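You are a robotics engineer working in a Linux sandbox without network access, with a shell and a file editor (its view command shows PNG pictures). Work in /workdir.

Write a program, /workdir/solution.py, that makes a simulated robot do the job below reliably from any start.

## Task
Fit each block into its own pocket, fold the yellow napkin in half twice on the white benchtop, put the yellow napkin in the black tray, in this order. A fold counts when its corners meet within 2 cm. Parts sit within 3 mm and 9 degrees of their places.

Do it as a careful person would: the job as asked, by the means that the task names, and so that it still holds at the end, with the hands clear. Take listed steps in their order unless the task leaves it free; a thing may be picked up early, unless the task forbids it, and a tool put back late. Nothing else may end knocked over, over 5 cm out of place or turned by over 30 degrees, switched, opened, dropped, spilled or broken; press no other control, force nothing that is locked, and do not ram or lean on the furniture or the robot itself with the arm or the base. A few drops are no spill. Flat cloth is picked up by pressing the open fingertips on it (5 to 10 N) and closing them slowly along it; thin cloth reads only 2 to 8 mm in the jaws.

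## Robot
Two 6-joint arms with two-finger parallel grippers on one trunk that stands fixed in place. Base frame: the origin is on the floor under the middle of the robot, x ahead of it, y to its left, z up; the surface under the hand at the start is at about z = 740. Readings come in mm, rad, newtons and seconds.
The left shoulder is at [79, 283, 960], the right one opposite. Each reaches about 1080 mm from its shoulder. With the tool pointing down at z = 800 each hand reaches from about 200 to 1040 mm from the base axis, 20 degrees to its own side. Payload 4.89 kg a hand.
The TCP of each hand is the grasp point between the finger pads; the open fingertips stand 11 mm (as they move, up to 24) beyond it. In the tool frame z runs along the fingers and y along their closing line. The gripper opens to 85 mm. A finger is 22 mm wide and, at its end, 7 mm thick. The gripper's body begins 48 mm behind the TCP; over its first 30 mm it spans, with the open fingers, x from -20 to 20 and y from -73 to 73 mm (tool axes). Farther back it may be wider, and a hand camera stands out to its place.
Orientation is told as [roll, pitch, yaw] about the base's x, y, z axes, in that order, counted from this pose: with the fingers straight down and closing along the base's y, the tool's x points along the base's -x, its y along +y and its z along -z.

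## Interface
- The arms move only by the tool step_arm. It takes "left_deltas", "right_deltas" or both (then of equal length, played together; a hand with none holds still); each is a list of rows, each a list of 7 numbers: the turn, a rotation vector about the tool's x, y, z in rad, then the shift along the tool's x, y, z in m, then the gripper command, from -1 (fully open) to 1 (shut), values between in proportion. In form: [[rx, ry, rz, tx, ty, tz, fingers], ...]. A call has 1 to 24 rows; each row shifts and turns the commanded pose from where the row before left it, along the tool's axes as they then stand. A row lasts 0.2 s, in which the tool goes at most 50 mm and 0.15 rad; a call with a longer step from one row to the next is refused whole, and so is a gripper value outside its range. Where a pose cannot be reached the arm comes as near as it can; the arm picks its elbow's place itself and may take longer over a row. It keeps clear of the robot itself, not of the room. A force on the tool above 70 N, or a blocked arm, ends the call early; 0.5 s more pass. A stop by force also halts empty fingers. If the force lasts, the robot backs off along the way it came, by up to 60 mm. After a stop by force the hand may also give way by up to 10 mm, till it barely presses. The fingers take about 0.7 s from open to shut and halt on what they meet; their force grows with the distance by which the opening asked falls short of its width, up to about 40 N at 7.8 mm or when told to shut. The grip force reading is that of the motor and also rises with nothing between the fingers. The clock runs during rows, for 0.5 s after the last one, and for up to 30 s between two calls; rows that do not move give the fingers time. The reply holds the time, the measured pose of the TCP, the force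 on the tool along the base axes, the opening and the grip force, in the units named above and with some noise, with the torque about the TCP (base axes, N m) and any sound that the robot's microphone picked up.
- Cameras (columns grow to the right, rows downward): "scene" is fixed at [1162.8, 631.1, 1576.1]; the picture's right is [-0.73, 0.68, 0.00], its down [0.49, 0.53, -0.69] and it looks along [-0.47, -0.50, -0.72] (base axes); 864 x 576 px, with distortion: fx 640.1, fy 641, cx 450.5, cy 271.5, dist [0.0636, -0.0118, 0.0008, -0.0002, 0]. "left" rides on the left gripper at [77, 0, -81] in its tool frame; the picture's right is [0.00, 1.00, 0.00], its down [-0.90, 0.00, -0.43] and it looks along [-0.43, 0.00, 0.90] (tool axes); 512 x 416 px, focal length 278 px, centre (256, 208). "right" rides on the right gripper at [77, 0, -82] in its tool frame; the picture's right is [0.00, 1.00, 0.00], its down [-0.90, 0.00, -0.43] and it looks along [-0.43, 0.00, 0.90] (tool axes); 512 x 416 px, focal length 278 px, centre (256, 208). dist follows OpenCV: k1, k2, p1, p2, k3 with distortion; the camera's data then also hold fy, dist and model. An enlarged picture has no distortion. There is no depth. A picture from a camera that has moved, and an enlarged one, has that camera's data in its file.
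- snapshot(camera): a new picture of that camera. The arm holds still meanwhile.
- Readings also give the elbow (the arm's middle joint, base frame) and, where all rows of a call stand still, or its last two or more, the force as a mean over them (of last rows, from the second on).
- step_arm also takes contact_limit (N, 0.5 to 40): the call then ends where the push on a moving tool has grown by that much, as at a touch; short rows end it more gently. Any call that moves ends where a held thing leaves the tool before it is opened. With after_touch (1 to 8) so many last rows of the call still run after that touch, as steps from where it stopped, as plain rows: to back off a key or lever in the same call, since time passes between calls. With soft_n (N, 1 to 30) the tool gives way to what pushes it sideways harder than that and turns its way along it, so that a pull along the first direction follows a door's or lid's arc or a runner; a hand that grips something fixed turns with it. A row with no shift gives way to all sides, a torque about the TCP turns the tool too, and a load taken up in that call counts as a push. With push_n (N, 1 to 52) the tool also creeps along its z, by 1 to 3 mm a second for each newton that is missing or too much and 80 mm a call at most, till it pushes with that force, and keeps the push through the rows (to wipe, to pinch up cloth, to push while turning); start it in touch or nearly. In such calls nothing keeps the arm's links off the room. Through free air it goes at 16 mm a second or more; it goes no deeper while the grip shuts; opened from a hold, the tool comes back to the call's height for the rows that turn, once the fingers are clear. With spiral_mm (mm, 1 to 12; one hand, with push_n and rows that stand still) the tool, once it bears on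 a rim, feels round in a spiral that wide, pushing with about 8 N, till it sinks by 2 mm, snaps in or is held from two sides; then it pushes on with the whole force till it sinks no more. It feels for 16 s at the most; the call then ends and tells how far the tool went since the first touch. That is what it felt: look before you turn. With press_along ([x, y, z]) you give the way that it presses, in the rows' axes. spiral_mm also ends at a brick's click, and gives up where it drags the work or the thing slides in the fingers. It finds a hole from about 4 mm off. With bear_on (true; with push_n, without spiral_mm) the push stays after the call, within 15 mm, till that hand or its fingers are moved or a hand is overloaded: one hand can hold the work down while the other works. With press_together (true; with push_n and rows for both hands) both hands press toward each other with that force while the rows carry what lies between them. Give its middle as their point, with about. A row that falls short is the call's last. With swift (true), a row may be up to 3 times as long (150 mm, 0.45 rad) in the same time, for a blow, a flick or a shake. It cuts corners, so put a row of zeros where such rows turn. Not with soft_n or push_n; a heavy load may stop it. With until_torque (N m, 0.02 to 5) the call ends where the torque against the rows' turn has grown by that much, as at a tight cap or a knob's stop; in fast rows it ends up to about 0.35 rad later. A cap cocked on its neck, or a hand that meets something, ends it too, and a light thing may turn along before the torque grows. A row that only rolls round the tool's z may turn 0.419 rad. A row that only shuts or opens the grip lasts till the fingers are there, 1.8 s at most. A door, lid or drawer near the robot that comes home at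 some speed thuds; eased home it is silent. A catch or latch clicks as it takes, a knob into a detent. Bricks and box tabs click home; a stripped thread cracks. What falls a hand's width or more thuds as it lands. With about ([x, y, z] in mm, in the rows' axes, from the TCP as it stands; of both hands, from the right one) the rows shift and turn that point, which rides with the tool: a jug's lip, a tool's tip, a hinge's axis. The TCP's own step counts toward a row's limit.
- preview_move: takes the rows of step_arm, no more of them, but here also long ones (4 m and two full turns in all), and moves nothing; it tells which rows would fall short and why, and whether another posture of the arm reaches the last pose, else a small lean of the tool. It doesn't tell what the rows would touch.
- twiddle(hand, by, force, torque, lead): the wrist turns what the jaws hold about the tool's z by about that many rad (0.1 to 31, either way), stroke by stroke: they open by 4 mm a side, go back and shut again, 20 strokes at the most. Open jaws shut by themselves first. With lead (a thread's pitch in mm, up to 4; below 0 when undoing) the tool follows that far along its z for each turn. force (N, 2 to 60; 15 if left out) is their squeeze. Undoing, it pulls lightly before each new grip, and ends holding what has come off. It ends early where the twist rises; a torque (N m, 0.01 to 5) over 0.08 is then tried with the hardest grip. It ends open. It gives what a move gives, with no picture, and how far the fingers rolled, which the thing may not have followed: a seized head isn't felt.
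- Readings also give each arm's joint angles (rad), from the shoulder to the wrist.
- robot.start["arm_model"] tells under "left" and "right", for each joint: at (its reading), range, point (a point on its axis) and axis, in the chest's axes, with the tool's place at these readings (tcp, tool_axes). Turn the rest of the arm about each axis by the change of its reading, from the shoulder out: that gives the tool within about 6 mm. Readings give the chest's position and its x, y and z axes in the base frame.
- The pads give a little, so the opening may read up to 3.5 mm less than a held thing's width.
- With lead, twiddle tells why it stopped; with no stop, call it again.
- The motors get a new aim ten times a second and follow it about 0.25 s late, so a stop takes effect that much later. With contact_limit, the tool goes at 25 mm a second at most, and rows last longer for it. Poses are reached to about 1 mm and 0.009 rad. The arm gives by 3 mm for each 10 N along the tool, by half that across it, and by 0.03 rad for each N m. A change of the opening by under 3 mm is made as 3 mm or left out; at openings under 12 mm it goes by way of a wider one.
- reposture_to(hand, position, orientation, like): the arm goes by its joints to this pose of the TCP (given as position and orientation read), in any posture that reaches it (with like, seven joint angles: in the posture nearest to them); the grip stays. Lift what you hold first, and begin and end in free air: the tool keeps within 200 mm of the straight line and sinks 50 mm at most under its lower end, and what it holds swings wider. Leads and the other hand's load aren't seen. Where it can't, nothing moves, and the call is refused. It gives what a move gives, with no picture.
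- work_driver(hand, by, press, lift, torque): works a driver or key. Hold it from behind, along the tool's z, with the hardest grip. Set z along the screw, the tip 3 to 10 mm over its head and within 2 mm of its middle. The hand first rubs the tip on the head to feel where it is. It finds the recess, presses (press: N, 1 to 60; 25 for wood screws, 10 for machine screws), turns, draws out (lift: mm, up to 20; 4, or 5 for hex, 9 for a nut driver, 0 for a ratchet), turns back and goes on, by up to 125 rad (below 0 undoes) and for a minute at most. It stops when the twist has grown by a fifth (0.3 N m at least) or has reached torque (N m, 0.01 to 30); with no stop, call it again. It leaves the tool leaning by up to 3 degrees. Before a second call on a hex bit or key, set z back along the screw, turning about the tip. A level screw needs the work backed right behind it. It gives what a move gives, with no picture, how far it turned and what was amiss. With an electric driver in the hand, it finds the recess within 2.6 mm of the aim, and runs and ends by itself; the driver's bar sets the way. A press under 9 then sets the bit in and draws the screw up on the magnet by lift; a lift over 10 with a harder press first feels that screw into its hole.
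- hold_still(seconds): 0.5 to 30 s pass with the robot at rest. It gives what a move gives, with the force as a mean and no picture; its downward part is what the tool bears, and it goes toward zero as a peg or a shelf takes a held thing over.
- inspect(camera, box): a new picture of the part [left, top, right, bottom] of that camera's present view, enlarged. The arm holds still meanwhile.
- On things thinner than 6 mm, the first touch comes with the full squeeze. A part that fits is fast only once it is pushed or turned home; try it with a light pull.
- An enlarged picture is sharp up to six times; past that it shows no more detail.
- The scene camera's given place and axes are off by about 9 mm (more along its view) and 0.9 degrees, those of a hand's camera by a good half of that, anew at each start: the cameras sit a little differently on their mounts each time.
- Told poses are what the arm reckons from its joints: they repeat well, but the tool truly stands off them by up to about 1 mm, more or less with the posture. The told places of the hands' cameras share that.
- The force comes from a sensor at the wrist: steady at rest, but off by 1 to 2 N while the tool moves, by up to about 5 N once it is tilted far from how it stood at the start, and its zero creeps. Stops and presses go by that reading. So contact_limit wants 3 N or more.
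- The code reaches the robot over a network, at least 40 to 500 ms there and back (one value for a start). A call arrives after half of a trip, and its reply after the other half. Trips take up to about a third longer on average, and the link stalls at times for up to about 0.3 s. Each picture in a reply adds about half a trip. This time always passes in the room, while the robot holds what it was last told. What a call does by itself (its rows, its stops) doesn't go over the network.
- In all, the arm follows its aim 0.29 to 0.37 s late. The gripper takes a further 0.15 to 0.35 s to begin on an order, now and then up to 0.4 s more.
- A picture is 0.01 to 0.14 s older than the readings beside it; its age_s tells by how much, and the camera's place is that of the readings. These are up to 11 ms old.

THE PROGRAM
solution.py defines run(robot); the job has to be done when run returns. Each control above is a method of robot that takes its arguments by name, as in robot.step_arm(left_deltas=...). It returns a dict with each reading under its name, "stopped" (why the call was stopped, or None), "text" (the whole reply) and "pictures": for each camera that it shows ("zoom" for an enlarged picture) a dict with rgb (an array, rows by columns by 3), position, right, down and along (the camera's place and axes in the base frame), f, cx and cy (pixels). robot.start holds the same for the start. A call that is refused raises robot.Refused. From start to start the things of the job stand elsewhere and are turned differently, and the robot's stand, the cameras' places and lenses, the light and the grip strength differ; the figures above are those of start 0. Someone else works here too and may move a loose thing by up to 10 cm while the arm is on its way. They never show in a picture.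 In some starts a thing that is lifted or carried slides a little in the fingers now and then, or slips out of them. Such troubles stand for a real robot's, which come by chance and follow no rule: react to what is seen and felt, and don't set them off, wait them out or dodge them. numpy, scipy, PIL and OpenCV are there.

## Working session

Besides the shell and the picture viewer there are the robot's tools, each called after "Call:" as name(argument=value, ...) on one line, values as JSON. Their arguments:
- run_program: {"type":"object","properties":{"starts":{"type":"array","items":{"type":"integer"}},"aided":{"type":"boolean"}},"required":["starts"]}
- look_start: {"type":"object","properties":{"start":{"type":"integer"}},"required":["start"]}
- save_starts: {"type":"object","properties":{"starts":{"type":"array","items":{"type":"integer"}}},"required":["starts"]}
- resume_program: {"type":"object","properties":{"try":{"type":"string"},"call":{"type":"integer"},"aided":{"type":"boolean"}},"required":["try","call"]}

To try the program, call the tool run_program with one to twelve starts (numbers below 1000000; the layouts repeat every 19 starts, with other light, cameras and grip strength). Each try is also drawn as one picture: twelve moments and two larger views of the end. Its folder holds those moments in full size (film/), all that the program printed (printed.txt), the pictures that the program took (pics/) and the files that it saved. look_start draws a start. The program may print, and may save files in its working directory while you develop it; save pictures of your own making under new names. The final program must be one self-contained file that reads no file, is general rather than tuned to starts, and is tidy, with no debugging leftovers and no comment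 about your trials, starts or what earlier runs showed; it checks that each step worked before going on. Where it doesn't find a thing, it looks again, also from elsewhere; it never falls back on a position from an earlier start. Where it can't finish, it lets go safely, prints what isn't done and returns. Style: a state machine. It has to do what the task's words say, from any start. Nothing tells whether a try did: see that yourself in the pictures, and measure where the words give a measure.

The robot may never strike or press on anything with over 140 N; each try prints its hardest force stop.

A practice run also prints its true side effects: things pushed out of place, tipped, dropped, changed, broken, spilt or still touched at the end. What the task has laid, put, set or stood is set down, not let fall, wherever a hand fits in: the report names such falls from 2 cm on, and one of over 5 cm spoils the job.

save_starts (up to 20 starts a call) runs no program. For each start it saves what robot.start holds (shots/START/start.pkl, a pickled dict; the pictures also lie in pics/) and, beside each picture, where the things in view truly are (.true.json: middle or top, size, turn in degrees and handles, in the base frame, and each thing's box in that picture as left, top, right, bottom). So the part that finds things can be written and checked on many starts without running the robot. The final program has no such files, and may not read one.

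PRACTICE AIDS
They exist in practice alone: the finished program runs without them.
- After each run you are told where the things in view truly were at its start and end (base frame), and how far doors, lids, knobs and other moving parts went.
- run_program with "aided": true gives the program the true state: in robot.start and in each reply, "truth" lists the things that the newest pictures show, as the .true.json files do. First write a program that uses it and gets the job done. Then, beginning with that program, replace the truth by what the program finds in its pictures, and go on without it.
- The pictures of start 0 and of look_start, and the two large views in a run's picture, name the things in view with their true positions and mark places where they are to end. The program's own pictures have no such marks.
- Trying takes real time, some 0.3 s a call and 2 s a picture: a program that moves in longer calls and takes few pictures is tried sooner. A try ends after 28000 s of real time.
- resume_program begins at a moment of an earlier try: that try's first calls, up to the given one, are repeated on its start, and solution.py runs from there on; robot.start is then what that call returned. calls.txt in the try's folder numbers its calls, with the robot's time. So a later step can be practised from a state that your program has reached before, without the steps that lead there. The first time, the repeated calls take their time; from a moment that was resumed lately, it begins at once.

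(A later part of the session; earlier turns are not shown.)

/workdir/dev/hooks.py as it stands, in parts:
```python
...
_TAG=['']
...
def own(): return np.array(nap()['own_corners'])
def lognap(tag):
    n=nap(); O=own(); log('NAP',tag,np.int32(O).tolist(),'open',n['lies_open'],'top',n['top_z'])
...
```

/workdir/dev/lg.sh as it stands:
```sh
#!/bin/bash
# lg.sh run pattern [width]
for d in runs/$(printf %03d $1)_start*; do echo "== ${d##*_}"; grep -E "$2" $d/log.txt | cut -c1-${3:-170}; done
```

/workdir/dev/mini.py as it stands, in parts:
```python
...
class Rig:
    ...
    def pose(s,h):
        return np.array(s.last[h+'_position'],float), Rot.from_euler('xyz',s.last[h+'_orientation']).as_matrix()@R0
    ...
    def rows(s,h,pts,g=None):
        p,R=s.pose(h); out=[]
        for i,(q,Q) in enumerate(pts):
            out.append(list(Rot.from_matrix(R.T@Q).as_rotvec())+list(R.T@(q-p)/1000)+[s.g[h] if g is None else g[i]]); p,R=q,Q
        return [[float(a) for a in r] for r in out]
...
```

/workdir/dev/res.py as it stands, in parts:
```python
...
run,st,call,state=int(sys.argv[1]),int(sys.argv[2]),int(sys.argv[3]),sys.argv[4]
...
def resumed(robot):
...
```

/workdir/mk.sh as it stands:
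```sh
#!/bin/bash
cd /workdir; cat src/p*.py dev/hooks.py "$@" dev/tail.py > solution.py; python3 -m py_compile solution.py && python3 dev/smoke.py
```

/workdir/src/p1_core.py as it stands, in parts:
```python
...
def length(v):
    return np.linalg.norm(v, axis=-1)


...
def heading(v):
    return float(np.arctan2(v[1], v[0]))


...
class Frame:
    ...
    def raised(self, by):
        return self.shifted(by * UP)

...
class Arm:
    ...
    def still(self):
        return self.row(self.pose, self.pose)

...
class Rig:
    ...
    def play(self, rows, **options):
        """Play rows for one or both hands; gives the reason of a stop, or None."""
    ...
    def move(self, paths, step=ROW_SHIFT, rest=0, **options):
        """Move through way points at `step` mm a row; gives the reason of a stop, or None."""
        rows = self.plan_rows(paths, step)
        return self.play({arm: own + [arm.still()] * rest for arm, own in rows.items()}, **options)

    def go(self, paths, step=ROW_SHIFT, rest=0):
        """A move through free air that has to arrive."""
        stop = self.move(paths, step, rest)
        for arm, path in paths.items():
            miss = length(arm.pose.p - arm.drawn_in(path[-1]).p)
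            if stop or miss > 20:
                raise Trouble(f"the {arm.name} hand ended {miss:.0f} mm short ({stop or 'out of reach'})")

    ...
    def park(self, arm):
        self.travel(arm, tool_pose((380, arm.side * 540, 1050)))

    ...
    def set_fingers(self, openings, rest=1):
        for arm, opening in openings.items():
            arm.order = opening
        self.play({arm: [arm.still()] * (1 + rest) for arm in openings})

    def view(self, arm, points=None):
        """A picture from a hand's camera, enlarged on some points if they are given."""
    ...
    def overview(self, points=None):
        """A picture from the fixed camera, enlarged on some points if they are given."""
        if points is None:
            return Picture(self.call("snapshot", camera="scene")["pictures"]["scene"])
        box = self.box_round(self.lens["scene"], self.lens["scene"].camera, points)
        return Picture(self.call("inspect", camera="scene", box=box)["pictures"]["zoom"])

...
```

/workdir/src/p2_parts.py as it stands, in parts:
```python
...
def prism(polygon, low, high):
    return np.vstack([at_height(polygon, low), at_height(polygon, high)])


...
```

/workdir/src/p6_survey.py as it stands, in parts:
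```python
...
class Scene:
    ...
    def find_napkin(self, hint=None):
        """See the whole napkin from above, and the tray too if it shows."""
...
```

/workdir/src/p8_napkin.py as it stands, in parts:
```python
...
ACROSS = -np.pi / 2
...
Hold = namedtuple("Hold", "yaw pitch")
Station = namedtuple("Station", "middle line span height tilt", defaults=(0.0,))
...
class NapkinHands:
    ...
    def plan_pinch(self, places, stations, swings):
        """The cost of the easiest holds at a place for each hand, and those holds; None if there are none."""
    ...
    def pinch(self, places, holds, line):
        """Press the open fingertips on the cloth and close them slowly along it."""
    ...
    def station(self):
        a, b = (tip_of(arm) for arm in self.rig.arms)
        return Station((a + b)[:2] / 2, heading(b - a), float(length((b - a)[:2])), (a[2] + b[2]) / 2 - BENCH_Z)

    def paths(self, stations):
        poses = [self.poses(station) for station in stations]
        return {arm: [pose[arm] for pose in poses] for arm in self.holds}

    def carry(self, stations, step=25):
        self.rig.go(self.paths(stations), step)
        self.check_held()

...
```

```bash
cd /workdir; cat src/p5_napkin_sight.py src/p6_survey.py; cat dev/hooks.py dev/tail.py dev/res.py
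```

```text
# ---------------------------------------------------------------- seeing the tray and the bench

TRAY_HALF = 120.0
TRAY_HEIGHT = 30.0
TRAY_FLOOR = 4.0
TRAY_OUTLINE = quad(TRAY_HALF, TRAY_HALF, TRAY_HALF)
TRAY_POINTS = np.vstack([at_height(np.linspace(a, b, 48), z) for z in (8, 19, TRAY_HEIGHT)
                         for a, b in zip(TRAY_OUTLINE, np.roll(TRAY_OUTLINE, -1, 0))])
TRAY = namedtuple("Solid", "corners")(np.vstack([at_height(TRAY_OUTLINE, TRAY_HEIGHT), at_height(grown(TRAY_OUTLINE, -4), 0)]))


def spot_tray(picture, colours):
    """The frame at the middle of the tray's underside, from a dark square in a lighter surround; None if
    there is none in view."""
    dark = colours.bright < 0.42 * np.percentile(colours.bright, 95)
    layer = WORKSPACE.draw(picture, np.where(dark, 1, -1), BENCH_Z + 0.7 * TRAY_HEIGHT)
    offsets = Plan((-216, -216), (217, 217), WORKSPACE.cell).places
    best = (1.4, None)
    for yaw in np.radians(np.arange(-45, 45, 3)):
        out = np.abs(offsets @ turn(yaw)[:2, :2]).max(-1) - TRAY_HALF
        inner, outer = (out <= 0) & (out > -60), (out > 0) & (out < 28)
        score = cv2.filter2D(layer, -1, inner / inner.sum() - outer / outer.sum(), borderType=cv2.BORDER_CONSTANT)
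        if score.max() > best[0]:
            best = (score.max(), Frame(at_height(WORKSPACE.places.reshape(-1, 2)[score.argmax()], BENCH_Z), turn(yaw)))
    return best[1]


def track_tray(picture, colours, last, hidden=None):
    """The tray's exact frame, from where it last stood or else from a search of the picture."""
    for guess in (last, spot_tray(picture, colours)):
        if guess is not None:
            fit = fit_block(picture, TRAY, guess, on_level(8, 0.05), (12, 8, 5, 3), hidden)
            if fit.support > 0.5 and fit.error < 1.5:
                return fit.frame
    return None


def bench_front(picture, colours):
    """The x at which the white benchtop begins; None if its front edge is not in view."""
    bright = WORKSPACE.draw(picture, colours.bright / np.percentile(colours.bright, 95))
    pale = (WORKSPACE.draw(picture, colours.bench()) > 0.5) & (bright > 0.45)
    first = pale.argmax(0)
    before = bright[np.maximum(first - 5, 0), np.arange(len(first))]
    rows = first[(first > 5) & (before > 0) & (before < 0.3)]
    votes = np.convolve(np.bincount(rows, minlength=8), np.ones(7), "same")
    if votes.max() < 75:
        return None
    return float(WORKSPACE.low[0] + WORKSPACE.cell * (np.median(rows[np.abs(rows - votes.argmax()) <= 4]) - 0.5))


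# ---------------------------------------------------------------- seeing the napkin

NAPKIN_SIDE = 330.0
NAPKIN_HUE = 46.0
PLAID_PITCH = 33.0
PLAID_STRIPE = 9.5
OUTLINE_STEP = 2.5

Hem = namedtuple("Hem", "points span cornered")


def yellowness(colours):
    """Saturation in the napkin's hue; shading leaves it alone."""
    off = np.abs((colours.hue - NAPKIN_HUE + 180) % 360 - 180)
    lit = np.clip(colours.bright / np.percentile(colours.bright, 95) * (1 + 2 * colours.saturation) * 8 - 2.4, 0, 1)
    return np.float32(colours.saturation * lit * np.clip((17 + 0.9 / (colours.saturation + 0.01) - off) / 5, 0, 1))


def signed_area(polygon):
    return float((left_of(polygon) * np.roll(polygon, -1, 0)).sum() / 2)


def resampled(loop, step):
    loop = np.vstack([loop, loop[:1]])
    run = np.r_[0, np.cumsum(length(np.diff(loop, axis=0)))]
    return np.column_stack([np.interp(np.arange(0, run[-1], step), run, c) for c in loop.T])


def stretches(flags):
    """The index ranges in which a closed chain of flags is set."""
    shift = int(np.argmin(flags))
    labels, count = ndimage.label(np.roll(flags, -shift))
    return [np.flatnonzero(labels == k + 1) + shift for k in range(count)]


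def see_cloth(picture, colours, plan, excluded):
    """The napkin in a picture, or None."""
    yellow = plan.draw(picture, yellowness(colours) * ~excluded, BENCH_Z + 2)
    near = cv2.dilate(yellow, disc(4 / plan.cell))
    mask = morph(yellow > np.maximum(0.05, 0.3 * near), cv2.MORPH_CLOSE, 10 / plan.cell)
    for part in blobs(morph(mask, cv2.MORPH_OPEN, 2 / plan.cell), 6000 / plan.cell ** 2):
        if np.percentile(yellow[part], 85) > 0.3:
            return Cloth(plan, yellow, ndimage.binary_fill_holes(part), plan.draw(picture, np.ones(excluded.shape), BENCH_Z + 2) > 0.5)
    return None


class Cloth:
    """The napkin as a picture shows it from above: its outline (anticlockwise), area and free hems."""

    def __init__(self, plan, yellow, mask, seen):
        self.plan, self.yellow, self.mask = plan, yellow, mask
        contour = max(cv2.findContours(np.uint8(mask), cv2.RETR_EXTERNAL, cv2.CHAIN_APPROX_NONE)[0], key=len)
        loop = ndimage.gaussian_filter1d(plan.place(contour[:, 0]), 1.5, axis=0, mode="wrap")
        self.outline = resampled(loop if signed_area(loop) > 0 else loop[::-1], OUTLINE_STEP)
        self.area = signed_area(self.outline)
        self.middle = (self.outline.min(0) + self.outline.max(0)) / 2
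        self.whole = bool(plan.read(plan.room(seen), self.outline).min() > 4 + plan.cell)
        self.depth = plan.room(mask)
        self.hems = self.find_hems()

    def bends(self, reach):
        """The angle by which the outline turns at each point, over so many points either way."""
        before = self.outline - np.roll(self.outline, reach, 0)
        after = np.roll(self.outline, -reach, 0) - self.outline
        return np.arctan2((left_of(before) * after).sum(1), (before * after).sum(1))

    def hem_scores(self):
        """How well the plaid inside each point of the outline matches that of a hem, for the hems that
        end in a yellow band and for those that end in a pale one."""
        reach = int(0.5 * PLAID_PITCH / OUTLINE_STEP)
        chain = np.stack([np.roll(self.outline, -k, 0) for k in range(-reach, reach + 1)], 1)
        tangent = unit(chain[:, -1] - chain[:, 0])
        depths = np.arange(4.0, 46.0, 1.5)
        along = np.linspace(-0.5, 0.5, 12, endpoint=False) * PLAID_PITCH
        grid = (chain.mean(1)[:, None, None] + depths[:, None, None] * left_of(tangent)[:, None, None]
                + along[:, None] * tangent[:, None, None])
        profile = self.plan.read(self.yellow, grid).mean(2)
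        inside = self.plan.read(self.mask, grid).mean((1, 2)) > 0.93
        swing = profile.std(1) / np.maximum(profile.mean(1), 0.05)
        profile = unit(profile - profile.mean(1, keepdims=True))
        scores = []
        for stripe_at in (PLAID_PITCH - PLAID_STRIPE / 2, PLAID_STRIPE / 2):
            each = []
            for shift in (-2.5, 0, 2.5):
                off = np.abs((depths - stripe_at - shift + PLAID_PITCH / 2) % PLAID_PITCH - PLAID_PITCH / 2)
                template = np.clip((off - PLAID_STRIPE / 2) / 5, -0.5, 0.5)
                each.append(profile @ unit(template - template.mean()))
            scores.append(np.max(each, 0) * inside * np.clip(swing / 0.22, 0, 1))
        return scores

    def find_hems(self):
        hems = []
        count = len(self.outline)
        for score in self.hem_scores():
            good = (ndimage.median_filter(score, 5, mode="wrap") > 0.75) & (np.abs(self.bends(7)) < 0.6)
            for run in stretches(good):
                if len(run) * OUTLINE_STEP >= 25:
                    (first, starts), (last, ends) = self.hem_end(run[::-1]), self.hem_end(run)
                    points = self.outline[np.arange(first, last + 1) % count]
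                    hems.append(Hem(points, OUTLINE_STEP * (len(points) - 1), (starts, ends)))
        return sorted(hems, key=lambda hem: -hem.span)

    def hem_end(self, run):
        """Follows a hem on for as long as it keeps straight; tells where it ends, and whether in a corner."""
        count, way = len(self.outline), int(np.sign(run[-1] - run[0]))
        last = self.outline[run[-min(len(run), 16):] % count]
        tangent = unit(last[-1] - last[0])
        inward = way * left_of(tangent)
        end = run[-1]
        while abs(end - run[-1]) < 14 and abs((self.outline[(end + way) % count] - last.mean(0)) @ inward) < 3.5:
            end += way
        onward = unit(self.outline[(end + 14 * way) % count] - self.outline[(end + 2 * way) % count])
        return end, bool(onward @ inward > 0.93)



    def rectangle(self):
        """The corners (anticlockwise) of the four-sided figure that runs along most of the outline."""
        corners = cv2.boxPoints(cv2.minAreaRect(np.float32(self.outline))).astype(float)
        corners = corners if signed_area(corners) > 0 else corners[::-1]
        for tolerance in (25, 10, 5):
            lines = []
            for a, b in zip(corners, np.roll(corners, -1, 0)):
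                along, off = (self.outline - a) @ unit(b - a), (self.outline - a) @ left_of(unit(b - a))
                near = (np.abs(off) < tolerance) & (along > 10) & (along < length(b - a) - 10)
                if near.sum() < 10:
                    return corners
                vx, vy, x, y = cv2.fitLine(np.float32(self.outline[near]), cv2.DIST_HUBER, 0, 0.01, 0.01).ravel()
                lines.append(np.cross((x, y, 1), (x + vx, y + vy, 1)))
            meets = np.cross(np.roll(lines, 1, 0), lines)
            corners = meets[:, :2] / meets[:, 2:]
        return corners

    def misfit(self, corners):
        """How far the outline strays from a figure at the worst, and how far it keeps from its corners."""
        return max(np.abs(outside_by(corners, self.outline)).max(), length(self.outline[:, None] - corners).min(0).max() / 1.4)
# ---------------------------------------------------------------- what is known of the bench

SIDEWAYS = -np.pi / 2


class Scene:
    """Where things stand, and the looking with the left hand's camera that finds it out."""

    def __init__(self, rig):
        self.rig, self.arm = rig, rig.left
        self.tints = {name: bench_tint(picture) for name, picture in rig.lens.items()}
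        self.board = self.tray = self.front = self.napkin = None
        self.loose, self.seated = {}, set()

    def blocks(self, but=None):
        frames = {**self.loose, **{shape: shape.seat(self.board) for shape in self.seated}}
        return {shape: frame for shape, frame in frames.items() if shape is not but}

    def obstacles(self, but=None):
        """Points on the hard things that stand on the bench."""
        points = [frame.carry(BLOCK_POINTS[shape]) for shape, frame in self.blocks(but).items()]
        return np.vstack([self.board.carry(BOARD_POINTS), self.tray.carry(TRAY_POINTS), *points])

    def napkin_points(self):
        return at_height(self.napkin.plan.places[::3, ::3][self.napkin.depth[::3, ::3] > 6], BENCH_Z + 22)

    def look(self, points=None):
        picture = self.rig.view(self.arm, points)
        return picture, Colours(picture, self.tints[self.arm.name])

    def look_from(self, pose, points=None):
        self.rig.travel(self.arm, self.arm.drawn_in(pose))
        return self.look(points)

    def hint(self, spot):
        picture = self.rig.overview()
        return spot(picture, Colours(picture, self.tints["scene"]))

    def search(self, thing, spot, hint, yaw=0.0):
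        """Look for a thing near a hint, then all over the bench; gives what `spot` makes of it."""
        sides = (350, 100, 550, -150) if yaw == 0 else (-50, -250, 200, 450)
        places = [(x, y) for y in sides for x in (620, 850, 420)]
        if hint is not None:
            places = [hint[:2], hint[:2] - (60, 0)] + places
        for place in places:
            found = spot(*self.look_from(self.arm.facing(at_height(place, BENCH_Z), 400, yaw)))
            if found is not None:
                return found
        raise Trouble(f"{thing} is nowhere to be seen")

    # The fixed things

    def find_board(self):
        def spot(picture, colours):
            for guess in (self.board, spot_board(picture, colours)):
                if guess is not None:
                    hiding = {shape: shape.seat(guess) for shape in self.seated}
                    fit = fit_board(picture, guess, hiding, freedoms((5, 5, 5), (0.01, 0.01, 0.06)), (6, 4, 2.5, 1.5, 1))
                    if fit.support > 0.4:
                        return Frame(at_height(fit.frame.p, BENCH_Z + BOARD_HEIGHT), turn(fit.frame.yaw))
            return None

        hint = self.board or self.hint(spot_board)
        self.board = self.search("the board", spot, hint and hint.p)

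    def calibrate(self):
        """Find how the camera truly sits on the hand, from several views of the board."""
        arm, middle = self.arm, self.board.p
        azimuth = arm.posture(tool_pose(middle)).azimuth
        poses = [arm.facing(middle + (-170, y, 0), 330, 0.0) for y in (140, -110)]
        poses += [arm.facing(middle, distance, azimuth + swing)
                  for swing, distance in ((0, 260), (1.5, 170), (0, 170), (-1.5, 170))]
        sightings = []
        for pose in poses:
            picture, _ = self.look_from(pose, self.board.carry(BOARD_CORNERS * 1.25))
            fit = fit_board(picture, self.board, {}, freedoms((8, 8, 8), (0.015, 0.015, 0.04)), (14, 9, 6, 4, 2.5, 1.5, 1))
            if fit.support > 0.45:
                sightings.append((picture, fit.matches))
        if len(sightings) < 5:
            raise Trouble("the board was not made out in enough views")
        fix, board, residue = camera_fix(sightings, self.board)
        if residue > 0.35:
            raise Trouble("the views of the board disagree")
        arm.fix, self.board = fix, board

    def find_front(self):
        hint = self.hint(bench_front)
        self.front = self.search("the bench's front edge", bench_front, hint and np.array([max(hint + 40, 380), 100]))

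    def spot_tray(self, picture, colours):
        return track_tray(picture, colours, self.tray, morph(yellowness(colours) > 0.15, cv2.MORPH_DILATE, 4))

    def find_tray(self):
        hint = self.tray or self.hint(spot_tray)
        self.tray = self.search("the tray", self.spot_tray, hint and hint.p + (0, 170, 0), SIDEWAYS)

    # The blocks

    def hiding(self, picture, shape, frame):
        """Where other blocks stand in front of one."""
        distance = length(frame.p - picture.camera.p)
        return blocks_mask(picture, {s: f for s, f in self.blocks(shape).items() if length(f.p - picture.camera.p) < distance})

    def shows_seated(self, picture, colours, shape):
        """Whether a picture shows a block down in its pocket. The pocket's floor has the block's colour too."""
        seat = shape.seat(self.board)
        hidden = self.hiding(picture, shape, seat)
        whole = picture.outline_mask(seat.carry(shape.corners))
        proud = whole & ~hidden & ~picture.hand & ~picture.outline_mask(self.board.carry(at_height(grown(shape.rim, 1.5), 0)))
        if proud.sum() <= 0.2 * whole.sum() or colours.of_block(shape, 36 * picture.scale_at(seat.p), 1)[proud].mean() < 0.35:
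            return False
        fit = fit_block(picture, shape, seat, freedoms((1, 1, 4), (0.03, 0.03, 0.05)), (4, 2, 1), hidden, inner=True)
        return fit.support > 0.42 and length(fit.frame.p - seat.p) < 3.0 and fit.frame.lean < 0.09

    def check_pockets(self):
        """Look at the board from two sides to see which blocks sit in their pockets."""
        self.find_board()
        azimuth = self.arm.posture(tool_pose(self.board.p)).azimuth
        found = set()
        for swing in (0.0, 1.2, -1.2):
            pose = self.arm.facing(self.board.p, 210, azimuth + swing)
            picture, colours = self.look_from(pose, self.board.carry(prism(BOARD_OUTLINE * 1.1, -BOARD_HEIGHT, 30)))
            fit = fit_board(picture, self.board, self.blocks())
            if fit.support > 0.4:
                self.board = fit.frame
            found |= {shape for shape in SHAPES if shape not in found and self.shows_seated(picture, colours, shape)}
            if swing and found >= self.seated or len(found) == len(SHAPES):
                break
        self.seated = found
        self.loose = {shape: frame for shape, frame in self.loose.items() if shape not in found}

    def find_blocks(self):
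        """Find the blocks whose places are not known, looking from as many places as it takes."""
        wanted = [shape for shape in SHAPES if shape not in self.blocks()]
        near = [(self.front + x, y) for x in (70, 250) for y in (390, 130)]
        wider = [(self.front + x, y) for y in (600, -120, 260) for x in (40, 220, 400)]
        best = {}
        for count, place in enumerate(near + [self.board.p[:2] - (70, 0)] + wider):
            enough = 0.75 if count < 5 else 0.55
            wanted = [shape for shape in wanted if shape not in best or best[shape].support < enough]
            if not wanted:
                break
            picture, colours = self.look_from(self.arm.facing(at_height(place, BENCH_Z), 270, 0.0))
            middle = picture.on_level(picture.size * (0.5, 0.4), BENCH_Z)
            for shape in wanted:
                fit = find_block(picture, colours, shape, self.board, middle, 380, self.blocks())
                if fit and (shape not in best or fit.support > best[shape].support):
                    best[shape] = fit
        self.loose.update({shape: fit.frame for shape, fit in best.items()})

    def track(self, shape, least):
        """Look closely at a loose block; gives its frame, or None if it is no longer where it was."""
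        frame = self.loose[shape]
        picture, colours = self.look(frame.carry(shape.corners * 1.8))
        hidden = self.hiding(picture, shape, frame)
        fit = fit_block(picture, shape, frame, on_level(3, 0.1 * (shape.ways < 8)), (4, 2, 1), hidden)
        return fit.frame if fit.support * colour_share(picture, colours, shape, fit.frame, hidden) > least else None

    def refind(self, shape):
        """Look for a block round the place where it was; it counts as lost if it isn't there."""
        last = self.loose.pop(shape)
        pose = self.arm.facing(at_height(last.p, BENCH_Z) - (30, 0, 0), 210, 0.0)
        fit = find_block(*self.look_from(pose), shape, self.board, last.p, 170, self.blocks())
        if fit and fit.support > 0.55:
            self.loose[shape] = fit.frame

    # The napkin

    def spot_napkin(self, picture, colours, plan=WORKSPACE):
        excluded = blocks_mask(picture, self.blocks()) | picture.outline_mask(self.board.carry(BOARD_CORNERS * 1.02))
        return see_cloth(picture, colours, plan, excluded)

    def find_napkin(self, hint=None):
        """See the whole napkin from above, and the tray too if it shows."""
        def spot(picture, colours):
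            self.tray = self.spot_tray(picture, colours) or self.tray
            return self.spot_napkin(picture, colours)

        if hint is None:
            hint = getattr(self.napkin or self.hint(self.spot_napkin), "middle", None)
        rough = self.search("the napkin", spot, hint, SIDEWAYS)
        for distance, yaw, ahead in ((430, SIDEWAYS, 50), (500, SIDEWAYS, 90), (470, 0.0, 70), (520, -0.8, 70), (None, 0, 0)):
            if rough.whole:
                box = prism(rough.outline + 30 * unit(rough.outline - rough.middle), BENCH_Z, BENCH_Z + 30)
                reach = np.ptp(rough.outline, axis=0) / 2 + 40
                cloth = self.spot_napkin(*self.look(box), Plan(rough.middle - reach, rough.middle + reach, 1.25))
                if cloth and cloth.whole:
                    self.napkin = cloth
                    return cloth
            if distance:
                target = at_height(rough.middle - ahead * towards(yaw), BENCH_Z)
                rough = spot(*self.look_from(self.arm.facing(target, distance, yaw))) or rough
        raise Trouble("part of the napkin stays hidden")
# ---- dev hooks
import builtins as _b, traceback as _tbk, pickle as _pk, time as _time, os as _os
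_LOG=open('log.txt','w'); _T0=_time.time(); _N=[0]; _TRUTH={}; _NOW=[0.0]
def log(*a):
    _b.print('[%d %.0fs/%.0f]'%(_N[0],_NOW[0],_time.time()-_T0),*[np.round(x,2).tolist() if isinstance(x,(np.ndarray,float,np.floating)) else x for x in a],file=_LOG,flush=True)
def _note(r):
    for t in r.get('truth',[]) or []: _TRUTH[t['name']]=t
_call=Rig.call
def _logged(self,control,**kw):
    _N[0]+=1
    r=_call(self,control,**kw); _note(r); _NOW[0]=r.get('t') or _NOW[0]
    if control not in('snapshot','inspect'):
        arms=[a for a in self.arms if a.name+'_deltas' in kw]
        extra=[l for l in r['text'].split('\n') if not l.startswith(('t:','left_','right_','chest','left joints','right joints'))]
        log(' ',control,max([len(v) for k,v in kw.items() if k.endswith('deltas')]+[0]),{k:v for k,v in kw.items() if not k.endswith('deltas')} or '',
            *['%s p%s a%s f%s w%.1f'%(a.name[0],a.pose.p.tolist(),tool_angles(a.pose).round(3).tolist(),a.force.round(1).tolist(),a.opening) for a in arms],*[e[:200] for e in extra])
    else:
        name=list(r['pictures'])[0]; d=dict(r['pictures'][name]); 
        d['rgb']=cv2.imencode('.png',d['rgb'])[1]
        _os.makedirs('k',exist_ok=True)
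        _pk.dump(dict(data=d,camera=kw['camera'],truth=r.get('truth'),reply={k:v for k,v in self.reply.items() if k not in('pictures','text','truth')},
                      fix={a.name:(a.fix.p,a.fix.R) for a in self.arms},mount={a.name:(a.mount.p,a.mount.R) for a in self.arms},tag=_TAG[0],tint=_SC[0].tints.get(kw['camera']) if _SC[0] else None),open('k/%03d.pkl'%_N[0],'wb'))
        log('  pic',kw['camera'],_TAG[0])
    return r
_TAG=['']
Rig.call=_logged
_init=Rig.__init__
def _init2(self,robot):
    _init(self,robot); _note(robot.start); log('begin',_time.strftime('%H:%M:%S'))
Rig.__init__=_init2
def print(*a): log('PRINT',*a)
def _tb(sh):
    t=_TRUTH.get(sh.name+' block')
    if not t: return None
    R=turn(np.radians(t['yaw'])); c=(sh.section.max(0)+sh.section.min(0))/2
    return Frame(np.array(t['centre'])-R@at_height(c,0),R)
_SC=[None]
def _wrapstate(name):
    f=getattr(Job,name)
    def g(self):
        _SC[0]=self.scene; _TAG[0]=name; h=self.block_hand
        log('STATE',name,h.shape.name if h.shape and 'block' in name else '')
        r=f(self)
        if name=='choose_block' and r is State.TAKE_BLOCK: log('GRIP',h.shape.name,'pocket' if h.for_pocket else 'STAGE','w',h.grip.width,'cost',h.grip.cost,np.degrees(tool_angles(h.grip.hold)).round())
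        if name=='find_blocks': log('FOUND',len(self.scene.seated),{s.name[:4]:(round(float(length(f.p-_tb(s).p)),1) if _tb(s) else '?') for s,f in self.scene.loose.items()})
        return r
    setattr(Job,name,g)
for _s in State:
    if hasattr(Job,_s.name.lower()): _wrapstate(_s.name.lower())
_ch=BlockHand.check_hold
def _ch2(self,p,c):
    e=self.held(); old=self.hold; _ch(self,p,c); t=_tb(self.shape)
    log('HOLD',self.shape.name,'CHANGED' if self.hold is not old else 'kept','now-exp',self.held().p-e.p,np.degrees(rotvec_of(self.held().R@e.R.T)).round(),'true-exp',(t.p-e.p) if t else '',_TRUTH.get(self.shape.name+' block',{}).get('tilt'))
BlockHand.check_hold=_ch2
_tr=Scene.track
def _tr2(self,shape,least):
    f=self.loose[shape]; r=_tr(self,shape,least); t=_tb(shape)
    log('TRACK',shape.name,least,'LOST' if r is None else 'ok','true-last',(t.p-f.p) if t else '', 'true-seen',(t.p-r.p) if t and r else ''); return r
Scene.track=_tr2
def nap(): return _TRUTH['yellow napkin']
def own(): return np.array(nap()['own_corners'])
def lognap(tag):
    n=nap(); O=own(); log('NAP',tag,np.int32(O).tolist(),'open',n['lies_open'],'top',n['top_z'])
_fn=Scene.find_napkin
def _fn2(self,hint=None):
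    c=_fn(self,hint); r=c.rectangle()
    if 'yellow napkin' in _TRUTH: lognap('')
    log('CLOTH area',c.area/330**2,'sides',length(r-np.roll(r,1,0)).round(),'misfit',c.misfit(r),'hems',[(int(h.span),sum(h.cornered)) for h in c.hems[:4]]); return c
Scene.find_napkin=_fn2
_pi=NapkinHands.pinch
def _pi2(self,places,holds,line):
    log('PINCH',*[(a.name[0],places[a].round().tolist(),np.round(h,2).tolist(),'corner at %.0f'%length(own()[:,:2]-places[a]).min() if 'yellow napkin' in _TRUTH else '') for a,h in holds.items()])
    _pi(self,places,holds,line); log('PINCHED',[a.opening for a in holds])
NapkinHands.pinch=_pi2
_dt=NapkinHands.draw_taut
def _dt2(self,s):
    r=_dt(self,s); log('TAUT',r); return r
NapkinHands.draw_taut=_dt2
_run=run
def run(robot):
    try: _run(robot)
    except Exception as e:
        log('CRASH',_tbk.format_exc()); _b.print('CRASH',repr(e)[:80])
# res.py run start call STATE -> dev/resume.py (shim for resume_program)
exec(open('dev/common.py').read())
run,st,call,state=int(sys.argv[1]),int(sys.argv[2]),int(sys.argv[3]),sys.argv[4]
d=f'runs/{run:03d}_start{st}'; T={}; tints={}
if os.path.exists(d+'/shim.pkl'): D=pickle.load(open(d+'/shim.pkl','rb'))
else:
    for f in sorted(glob.glob(d+'/k/*.pkl')):
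        if int(f.split('/')[-1][:-4])>call: break
        k=pickle.load(open(f,'rb')); T.update({t['name']:t for t in k['truth'] or []})
        if k.get('tint') is not None: tints[k['camera']]=k['tint'].tolist()
    s=start(st%19)[0]; T={**start(st%19)[1],**T}
    D=dict(model=s['arm_model'],chest=s['chest position'],fix=[x.tolist() for x in k['fix']['left']],tints=tints,board=[*T['block board']['centre'][:2],T['block board']['yaw']],tray=T['kit tray']['top'][:2])
open('dev/resume.py','w').write(f'''_D={D!r}
def resumed(robot):
    _pk.dump(_D,open('shim.pkl','wb'))
    class P:
        Refused=robot.Refused
        def __getattr__(s,n): return getattr(robot,n)
    p=P(); r=dict(robot.hold_still(seconds=0.5)); pics={{}}
    for c in ('left','right','scene'):
        q=robot.snapshot(camera=c); pics[c]=q['pictures'][c]; _note(q)
    r.update(arm_model=_D['model'],pictures=pics); r['chest position']=_D['chest']; p.start=r
    job=Job(p); S=job.scene; job.rig.left.fix=Frame(*_D['fix']); S.tints.update({{k:np.array(v) for k,v in _D['tints'].items()}})
    S.board=Frame([*_D['board'][:2],760],turn(np.radians(_D['board'][2]))); S.tray=Frame([*_D['tray'],740]); S.front=_D['tray'][0]-197; S.seated=set(SHAPES)
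    _SC[0]=S; return job
def run(robot):
    resumed(robot).run(State.{state})
''')
```

```bash
cd /workdir; dev/lg.sh 9 "NAP|CLOTH|PINCH|TAUT|PRINT"; ls runs/009*; tail -5 runs/009*/calls.txt; head -3 runs/009*/calls.txt; ls runs/009*/k
```

```text
== start15
[5 314s/227] NAP  [[808, -108, 741], [742, -179, 741], [819, -292, 741], [905, -139, 741]] open 0.27 top 806.0
[5 314s/227] CLOTH area 0.28 sides [190.0, 156.0, 176.0, 230.0] misfit 39.46 hems [(107, 1), (80, 1), (77, 1), (57, 1)]
[5 314s/227] PINCH ('l', [789.0, -102.0], [0.0, -0.2], 'corner at 20') ('r', [855.0, -308.0], [3.14, 0.0], 'corner at 40')
[12 344s/319] PINCHED [3.3, 3.0]
[14 354s/354] TAUT 349.43
[25 377s/408] NAP  [[609, -34, 755], [809, -216, 744], [585, -349, 741], [801, -167, 741]] open 0.41 top 772.0
[25 377s/408] CLOTH area 0.4 sides [375.0, 265.0, 153.0, 224.0] misfit 58.32 hems [(147, 0), (45, 0)]
[25 377s/409] PINCH ('l', [599.0, -34.0], [0.0, -0.2], 'corner at 10') ('r', [778.0, -171.0], [3.14, 0.0], 'corner at 24')
[32 407s/477] PINCHED [3.3, 2.2]
[37 420s/523] TAUT 273.99
[48 443s/571] NAP  [[597, -92, 765], [852, 6, 743], [912, -316, 741], [600, -333, 758]] open 0.84 top 772.0
[48 443s/571] CLOTH area 0.86 sides [283.0, 274.0, 336.0, 343.0] misfit 16.26 hems [(330, 2), (320, 2), (260, 1), (255, 1)]
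[48 443s/572] PINCH ('l', [839.0, -15.0], [0.0, 0.0], 'corner at 25') ('r', [896.0, -307.0], [3.14, 0.0], 'corner at 19')
[53 464s/609] PINCHED [2.2, 1.9]
[55 470s/629] TAUT 310.96
[66 494s/679] NAP  [[915, -20, 744], [596, -30, 759], [598, -357, 756], [917, -350, 741]] open 0.97 top 759.0
[66 494s/679] CLOTH area 0.98 sides [322.0, 332.0, 325.0, 327.0] misfit 6.77 hems [(327, 2), (320, 2), (317, 2), (215, 0)]
[66 494s/679] PRINT DONE 9
calls.txt
film
film.png
k
log.txt
pics
printed.txt
shim.pkl
solution.py
263 491.6 s step_arm
264 491.7 s snapshot
265 493.8 s step_arm
266 493.9 s snapshot
267 494.3 s inspect
1 3.0 s step_arm
2 3.1 s snapshot
3 6.3 s step_arm
002.pkl
004.pkl
005.pkl
022.pkl
024.pkl
025.pkl
045.pkl
047.pkl
048.pkl
063.pkl
065.pkl
066.pkl
```

```bash
cd /workdir; cat dev/sh.py; cat dev/common.py; python3 dev/sh.py 2 800 9_15 65,66
```

```text
import sys,pickle,glob,numpy as np,cv2
# sh.py cols width run[,run..] sel[,sel..]   sel = number or tag prefix ; run = 005_10
cols,w=int(sys.argv[1]),int(sys.argv[2]); ims=[]
for r in sys.argv[3].split(','):
    a,b=r.split('_'); d=f'runs/{int(a):03d}_start{b}'
    for f in sorted(glob.glob(d+'/k/*.pkl')):
        k=pickle.load(open(f,'rb')); n=int(f.split('/')[-1][:-4])
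        if any((s.isdigit() and int(s)==n) or (not s.isdigit() and k['tag'].startswith(s)) or s=='all' for s in sys.argv[4].split(',')):
            im=cv2.imdecode(k['data']['rgb'],1)[...,::-1].copy()
            im=np.uint8(np.clip(im*(225/max(40,np.percentile(im,99))),0,255))
            dd=k['data']; R=np.column_stack([dd['right'],dd['down'],dd['along']])
            for t in k['truth'] or []:
                if 'own_corners' in t and len(sys.argv)<6:
                    for i,c in enumerate(t['own_corners']):
                        q=(np.array(c)-dd['position'])@R
                        if q[2]>10:
                            p=(int(dd['cx']+dd['f']*q[0]/q[2]),int(dd['cy']+dd['f']*q[1]/q[2]))
                            cv2.circle(im,p,4,(0,0,255),1); cv2.putText(im,str(i),(p[0]+4,p[1]-4),0,.5,(0,0,255),1)
            im=cv2.resize(im,(w,int(w*416/512)),interpolation=cv2.INTER_AREA)
            cv2.putText(im,f"{b} {n} {k['tag']}",(4,14),0,.45,(0,255,0),1); ims.append(im)
while len(ims)%cols: ims.append(ims[0]*0)
cv2.imwrite('v/a.png',np.vstack([np.hstack(ims[i:i+cols]) for i in range(0,len(ims),cols)]))
import json,pickle,glob,sys,os,time
for _f in sorted(glob.glob('/workdir/src/p*.py')): exec(compile(open(_f).read(),_f,'exec'))
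def start(i):
    T={}
    for c in ['left','right','scene']:
        for t in json.load(open(f'/workdir/shots/{i}/pics/000_{c}.true.json'))['things']: T[t['name']]=t
    return pickle.load(open(f'/workdir/shots/{i}/start.pkl','rb')),T
def tblock(sh,t):
    R=turn(np.radians(t['yaw'])); c=(sh.section.max(0)+sh.section.min(0))/2
    return Frame(np.array(t['centre'])-R@at_height(c,0),R)
def tboard(t): return Frame(at_height(t['centre'],760),turn(np.radians(t['yaw'])))
_S0=start(0)[0]
def kpic(f,fix=None):
    k=pickle.load(open(f,'rb')); d=k['data']; d['rgb']=cv2.imdecode(d['rgb'],1); k['T']={t['name']:t for t in k['truth'] or []}
    if k['camera']=='scene': return Picture(d),k
    arm=Arm(k['camera'],_S0); arm.read(k['reply']); arm.mount=Frame(*k['mount'][arm.name]); arm.fix=fix or Frame(*k['fix'][arm.name])
    p=Picture(d,arm.fix); p.tool=p.told@arm.mount.inverse(); p.hand=arm.hand_mask(p); k['arm']=arm
    return p,k
def sheet(ims,cols,out='/workdir/v/a.png',w=512):
    h=int(w*ims[0].shape[0]/ims[0].shape[1])
    ims=[cv2.resize(np.ascontiguousarray(i[...,::-1]),(w,h),interpolation=cv2.INTER_AREA) for i in ims]
    while len(ims)%cols: ims.append(ims[0]*0)
    cv2.imwrite(out,np.vstack([np.hstack(ims[i:i+cols]) for i in range(0,len(ims),cols)]))
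def text(im,s,y=16): cv2.putText(im,s,(4,y),0,.5,(0,255,0),1); return im
```

View /workdir/v/a.png

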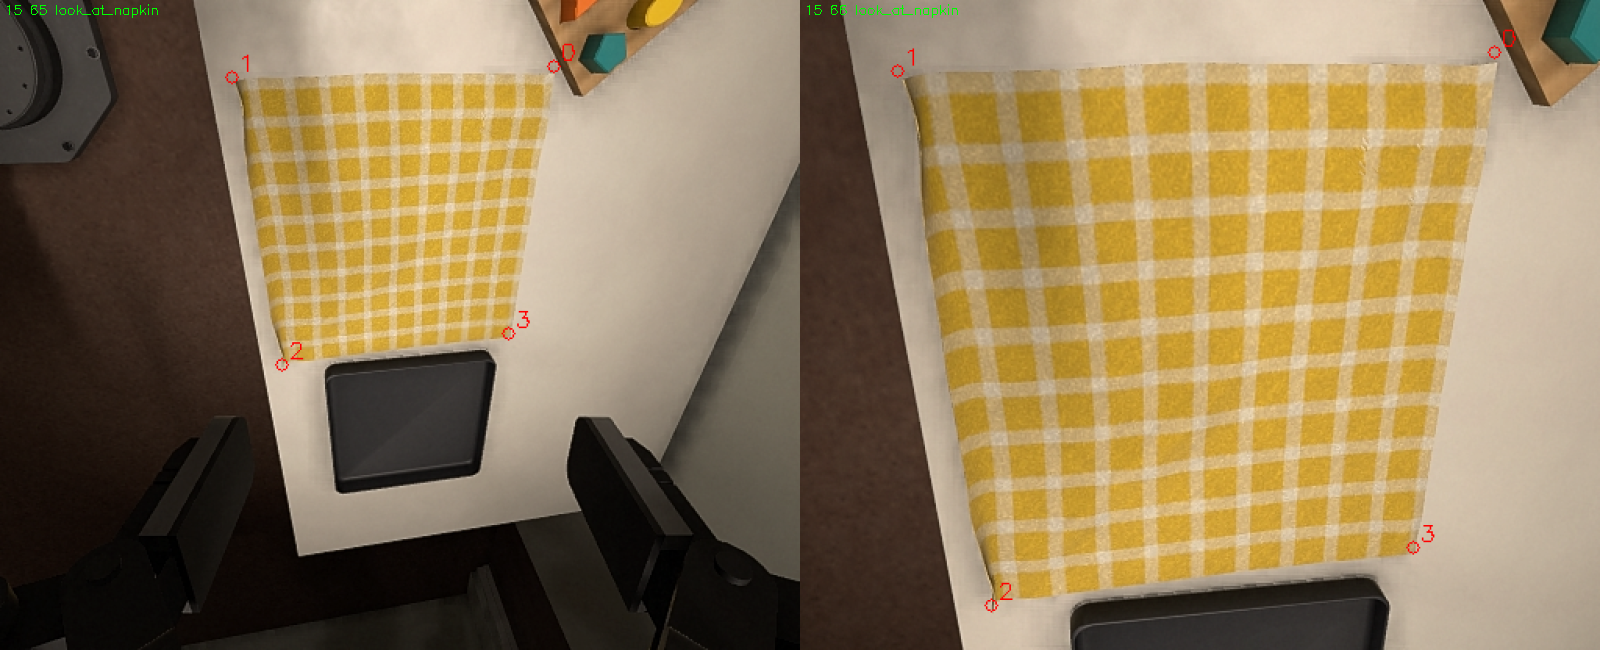

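```bash
cd /workdir
python3 dev/res.py 9 15 267 LOOK_AT_NAPKIN
cat > dev/xh.py <<'E'
# experiment helpers
def tru(job,tag):
    _TAG[0]=tag; O=own() if 'yellow napkin' in _TRUTH else None
    job.rig.overview(None if O is None else prism(np.vstack([O[:,:2]+40,O[:,:2]-40]),740,800)); lognap(tag); return own()
def order4(O):
    """near-left, near-right, far-left, far-right indices"""
    i=np.argsort(O[:,0]); n=sorted(i[:2],key=lambda k:-O[k,1]); f=sorted(i[2:],key=lambda k:-O[k,1]); return n+f
def unpinch(H,force=4,to=44,shift=(0,0)):
    rig=H.rig; arms=list(H.holds); rows={a:[] for a in arms}
    for order in (13,19,25,31,38,44,50,56):
        if order>to: break
        for a in arms: a.order=order; rows[a].append(a.still())
    rig.play(rows,push_n=force,press_along=[float(v) for v in -arms[0].pose.R[2]])
    H.holds={}
    rig.go({a:[a.pose.raised(z) for z in (20,110)] for a in arms},step=(10,40))
def peek(job,tag,arms=None):
    _TAG[0]=tag
    for a in arms or job.rig.arms: job.rig.view(a)
E
cat > dev/x1.py <<'E'
def run(robot):
    job=resumed(robot); H=job.napkin_hands; rig=job.rig; L,R=rig.arms
    O=tru(job,'begin'); nl,nr,fl,fr=order4(O)
    # a: natural orientation, un-pinch
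    places={L:O[nl,:2]+(14,-16),R:O[nr,:2]+(14,16)}
    holds={L:Hold(0,0),R:Hold(np.pi,0)}
    H.pinch(places,holds,ACROSS); peek(job,'a_pinched'); tru(job,'a_pinched')
    s=H.station(); H.carry([s._replace(height=50),s._replace(height=15)],step=15)
    rig.move(H.paths([s._replace(height=0)]),5,contact_limit=4)
    unpinch(H); peek(job,'a_released'); O=tru(job,'a_released')
    # b: simple fold, plain release
    places={L:O[fl,:2]+(-18,-16),R:O[fr,:2]+(-18,16)}
    near=(O[nl,:2]+O[nr,:2])/2; span=length(places[L]-places[R]); line=heading(places[R]-places[L])
    mid=(places[L]+places[R])/2
    ss=[Station((mid+near)/2+(20,0),line,span,120),Station(near+(38,0),line,span,6)]
    _,holds=H.plan_pinch(places,ss,(0,))
    H.pinch(places,holds,line); peek(job,'b_pinched'); O=tru(job,'b_pinched')
    near=(O[nl,:2]+O[nr,:2])/2; line2=heading(O[nr]-O[nl])
    H.carry([Station((mid+near)/2+(25,0),line,span,115),Station((mid+near)/2-(10,0),line,span,100)],step=15); peek(job,'b_top'); tru(job,'b_top')
    H.carry([Station(near+(38,0),line2,span,12)],step=15); peek(job,'b_low'); tru(job,'b_low')
    H.holds={}; rig.set_fingers({L:38,R:38}); peek(job,'b_open'); tru(job,'b_open')
    rig.go({a:[a.pose.raised(z) for z in (30,90)] for a in (L,R)},step=(10,30)); peek(job,'b_up'); tru(job,'b_up')
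    rig.call('hold_still',seconds=3); tru(job,'b_later')
    rig.park(R); _TAG[0]='b_look'; job.scene.find_napkin(np.array([680,-190]))
E
./mk.sh dev/resume.py dev/xh.py dev/x1.py
```

```text
CRASH KeyError('yellow napkin')
[0 0s/0] begin 14:35:16
[1 0s/0]   pic scene begin
[1 0s/0] CRASH Traceback (most recent call last):
  File "/workdir/solution.py", line 2075, in run
    try: _run(robot)
         ~~~~^^^^^^^
  File "/workdir/solution.py", line 2051, in run
    O=tru(job,'begin'); nl,nr,fl,fr=order4(O)
  File "/workdir/solution.py", line 2034, in tru
    job.rig.overview(None if O is None else prism(np.vstack([O[:,:2]+40,O[:,:2]-40]),740,800)); lognap(tag); return own()
                                                                                                ~~~~~~^^^^^
  File "/workdir/solution.py", line 2000, in lognap
    n=nap(); O=own(); log('NAP',tag,np.int32(O).tolist(),'open',n['lies_open'],'top',n['top_z'])
  File "/workdir/solution.py", line 1997, in nap
    def nap(): return _TRUTH['yellow napkin']
                      ~~~~~~^^^^^^^^^^^^^^^^^
KeyError: 'yellow napkin'
```

Call:
resume_program(try="009_start15", call=267, aided=true)

```text
start 15: the program ran to its end; ended at 563 s after 50 calls; force stops 0; side effects: none; picture: runs/010_start15/film.png
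truly, at the start (base frame, mm): block board middle [955.0, 77.0, 750.0], turned 40.0 degrees; square block middle [925.0, 253.0, 761.0], turned 166.0 degrees; round block middle [708.0, 32.0, 761.0], turned -103.0 degrees; hexagonal block middle [652.0, -49.0, 761.0], turned -45.0 degrees; triangular block middle [817.0, 362.0, 761.0], turned 133.0 degrees; oblong block middle [677.0, 112.0, 761.0], turned -30.0 degrees; half-round block middle [810.0, 13.0, 761.0], turned -86.0 degrees; pentagonal block middle [741.0, 303.0, 761.0], turned 18.0 degrees; oval block middle [792.0, 108.0, 761.0], turned -159.0 degrees; trapezoid block middle [647.0, 395.0, 761.0], turned -75.0 degrees; yellow napkin middle [818.0, -199.0, 760.0], its own corners [[808.0, -108.0, 741.0], [742.0, -179.0, 741.0], [819.0, -292.0, 741.0], [905.0, -139.0, 741.0]], 27% lying open; white benchtop top [925.0, -150.0, 740.0], turned -90.0 degrees; kit tray top [770.0, -485.0, 744.0], turned -90.0 degrees; black tray middle [770.0, -485.0, 755.0], turned -90.0 degrees
truly, at the end (base frame, mm): block board middle [955.0, 77.0, 750.0], turned 40.0 degrees; square block middle [877.0, 84.0, 768.0], turned 129.0 degrees; round block middle [919.0, 119.0, 768.0], turned -95.0 degrees; hexagonal block middle [962.0, 155.0, 768.0], turned -21.0 degrees; triangular block middle [910.0, 37.0, 768.0], turned 160.0 degrees; oblong block middle [955.0, 77.0, 768.0], turned 39.0 degrees; half-round block middle [997.0, 114.0, 768.0], turned 40.0 degrees; pentagonal block middle [948.0, 0.0, 768.0], turned -33.0 degrees; oval block middle [990.0, 34.0, 768.0], turned -141.0 degrees; trapezoid block middle [1034.0, 69.0, 768.0], turned 40.0 degrees; yellow napkin middle [649.0, -197.0, 744.0], its own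 corners [[626.0, -48.0, 766.0], [556.0, -45.0, 740.0], [575.0, -360.0, 741.0], [634.0, -364.0, 743.0]], 47% lying open; white benchtop top [925.0, -150.0, 740.0], turned -90.0 degrees; kit tray top [770.0, -485.0, 744.0], turned -90.0 degrees
```

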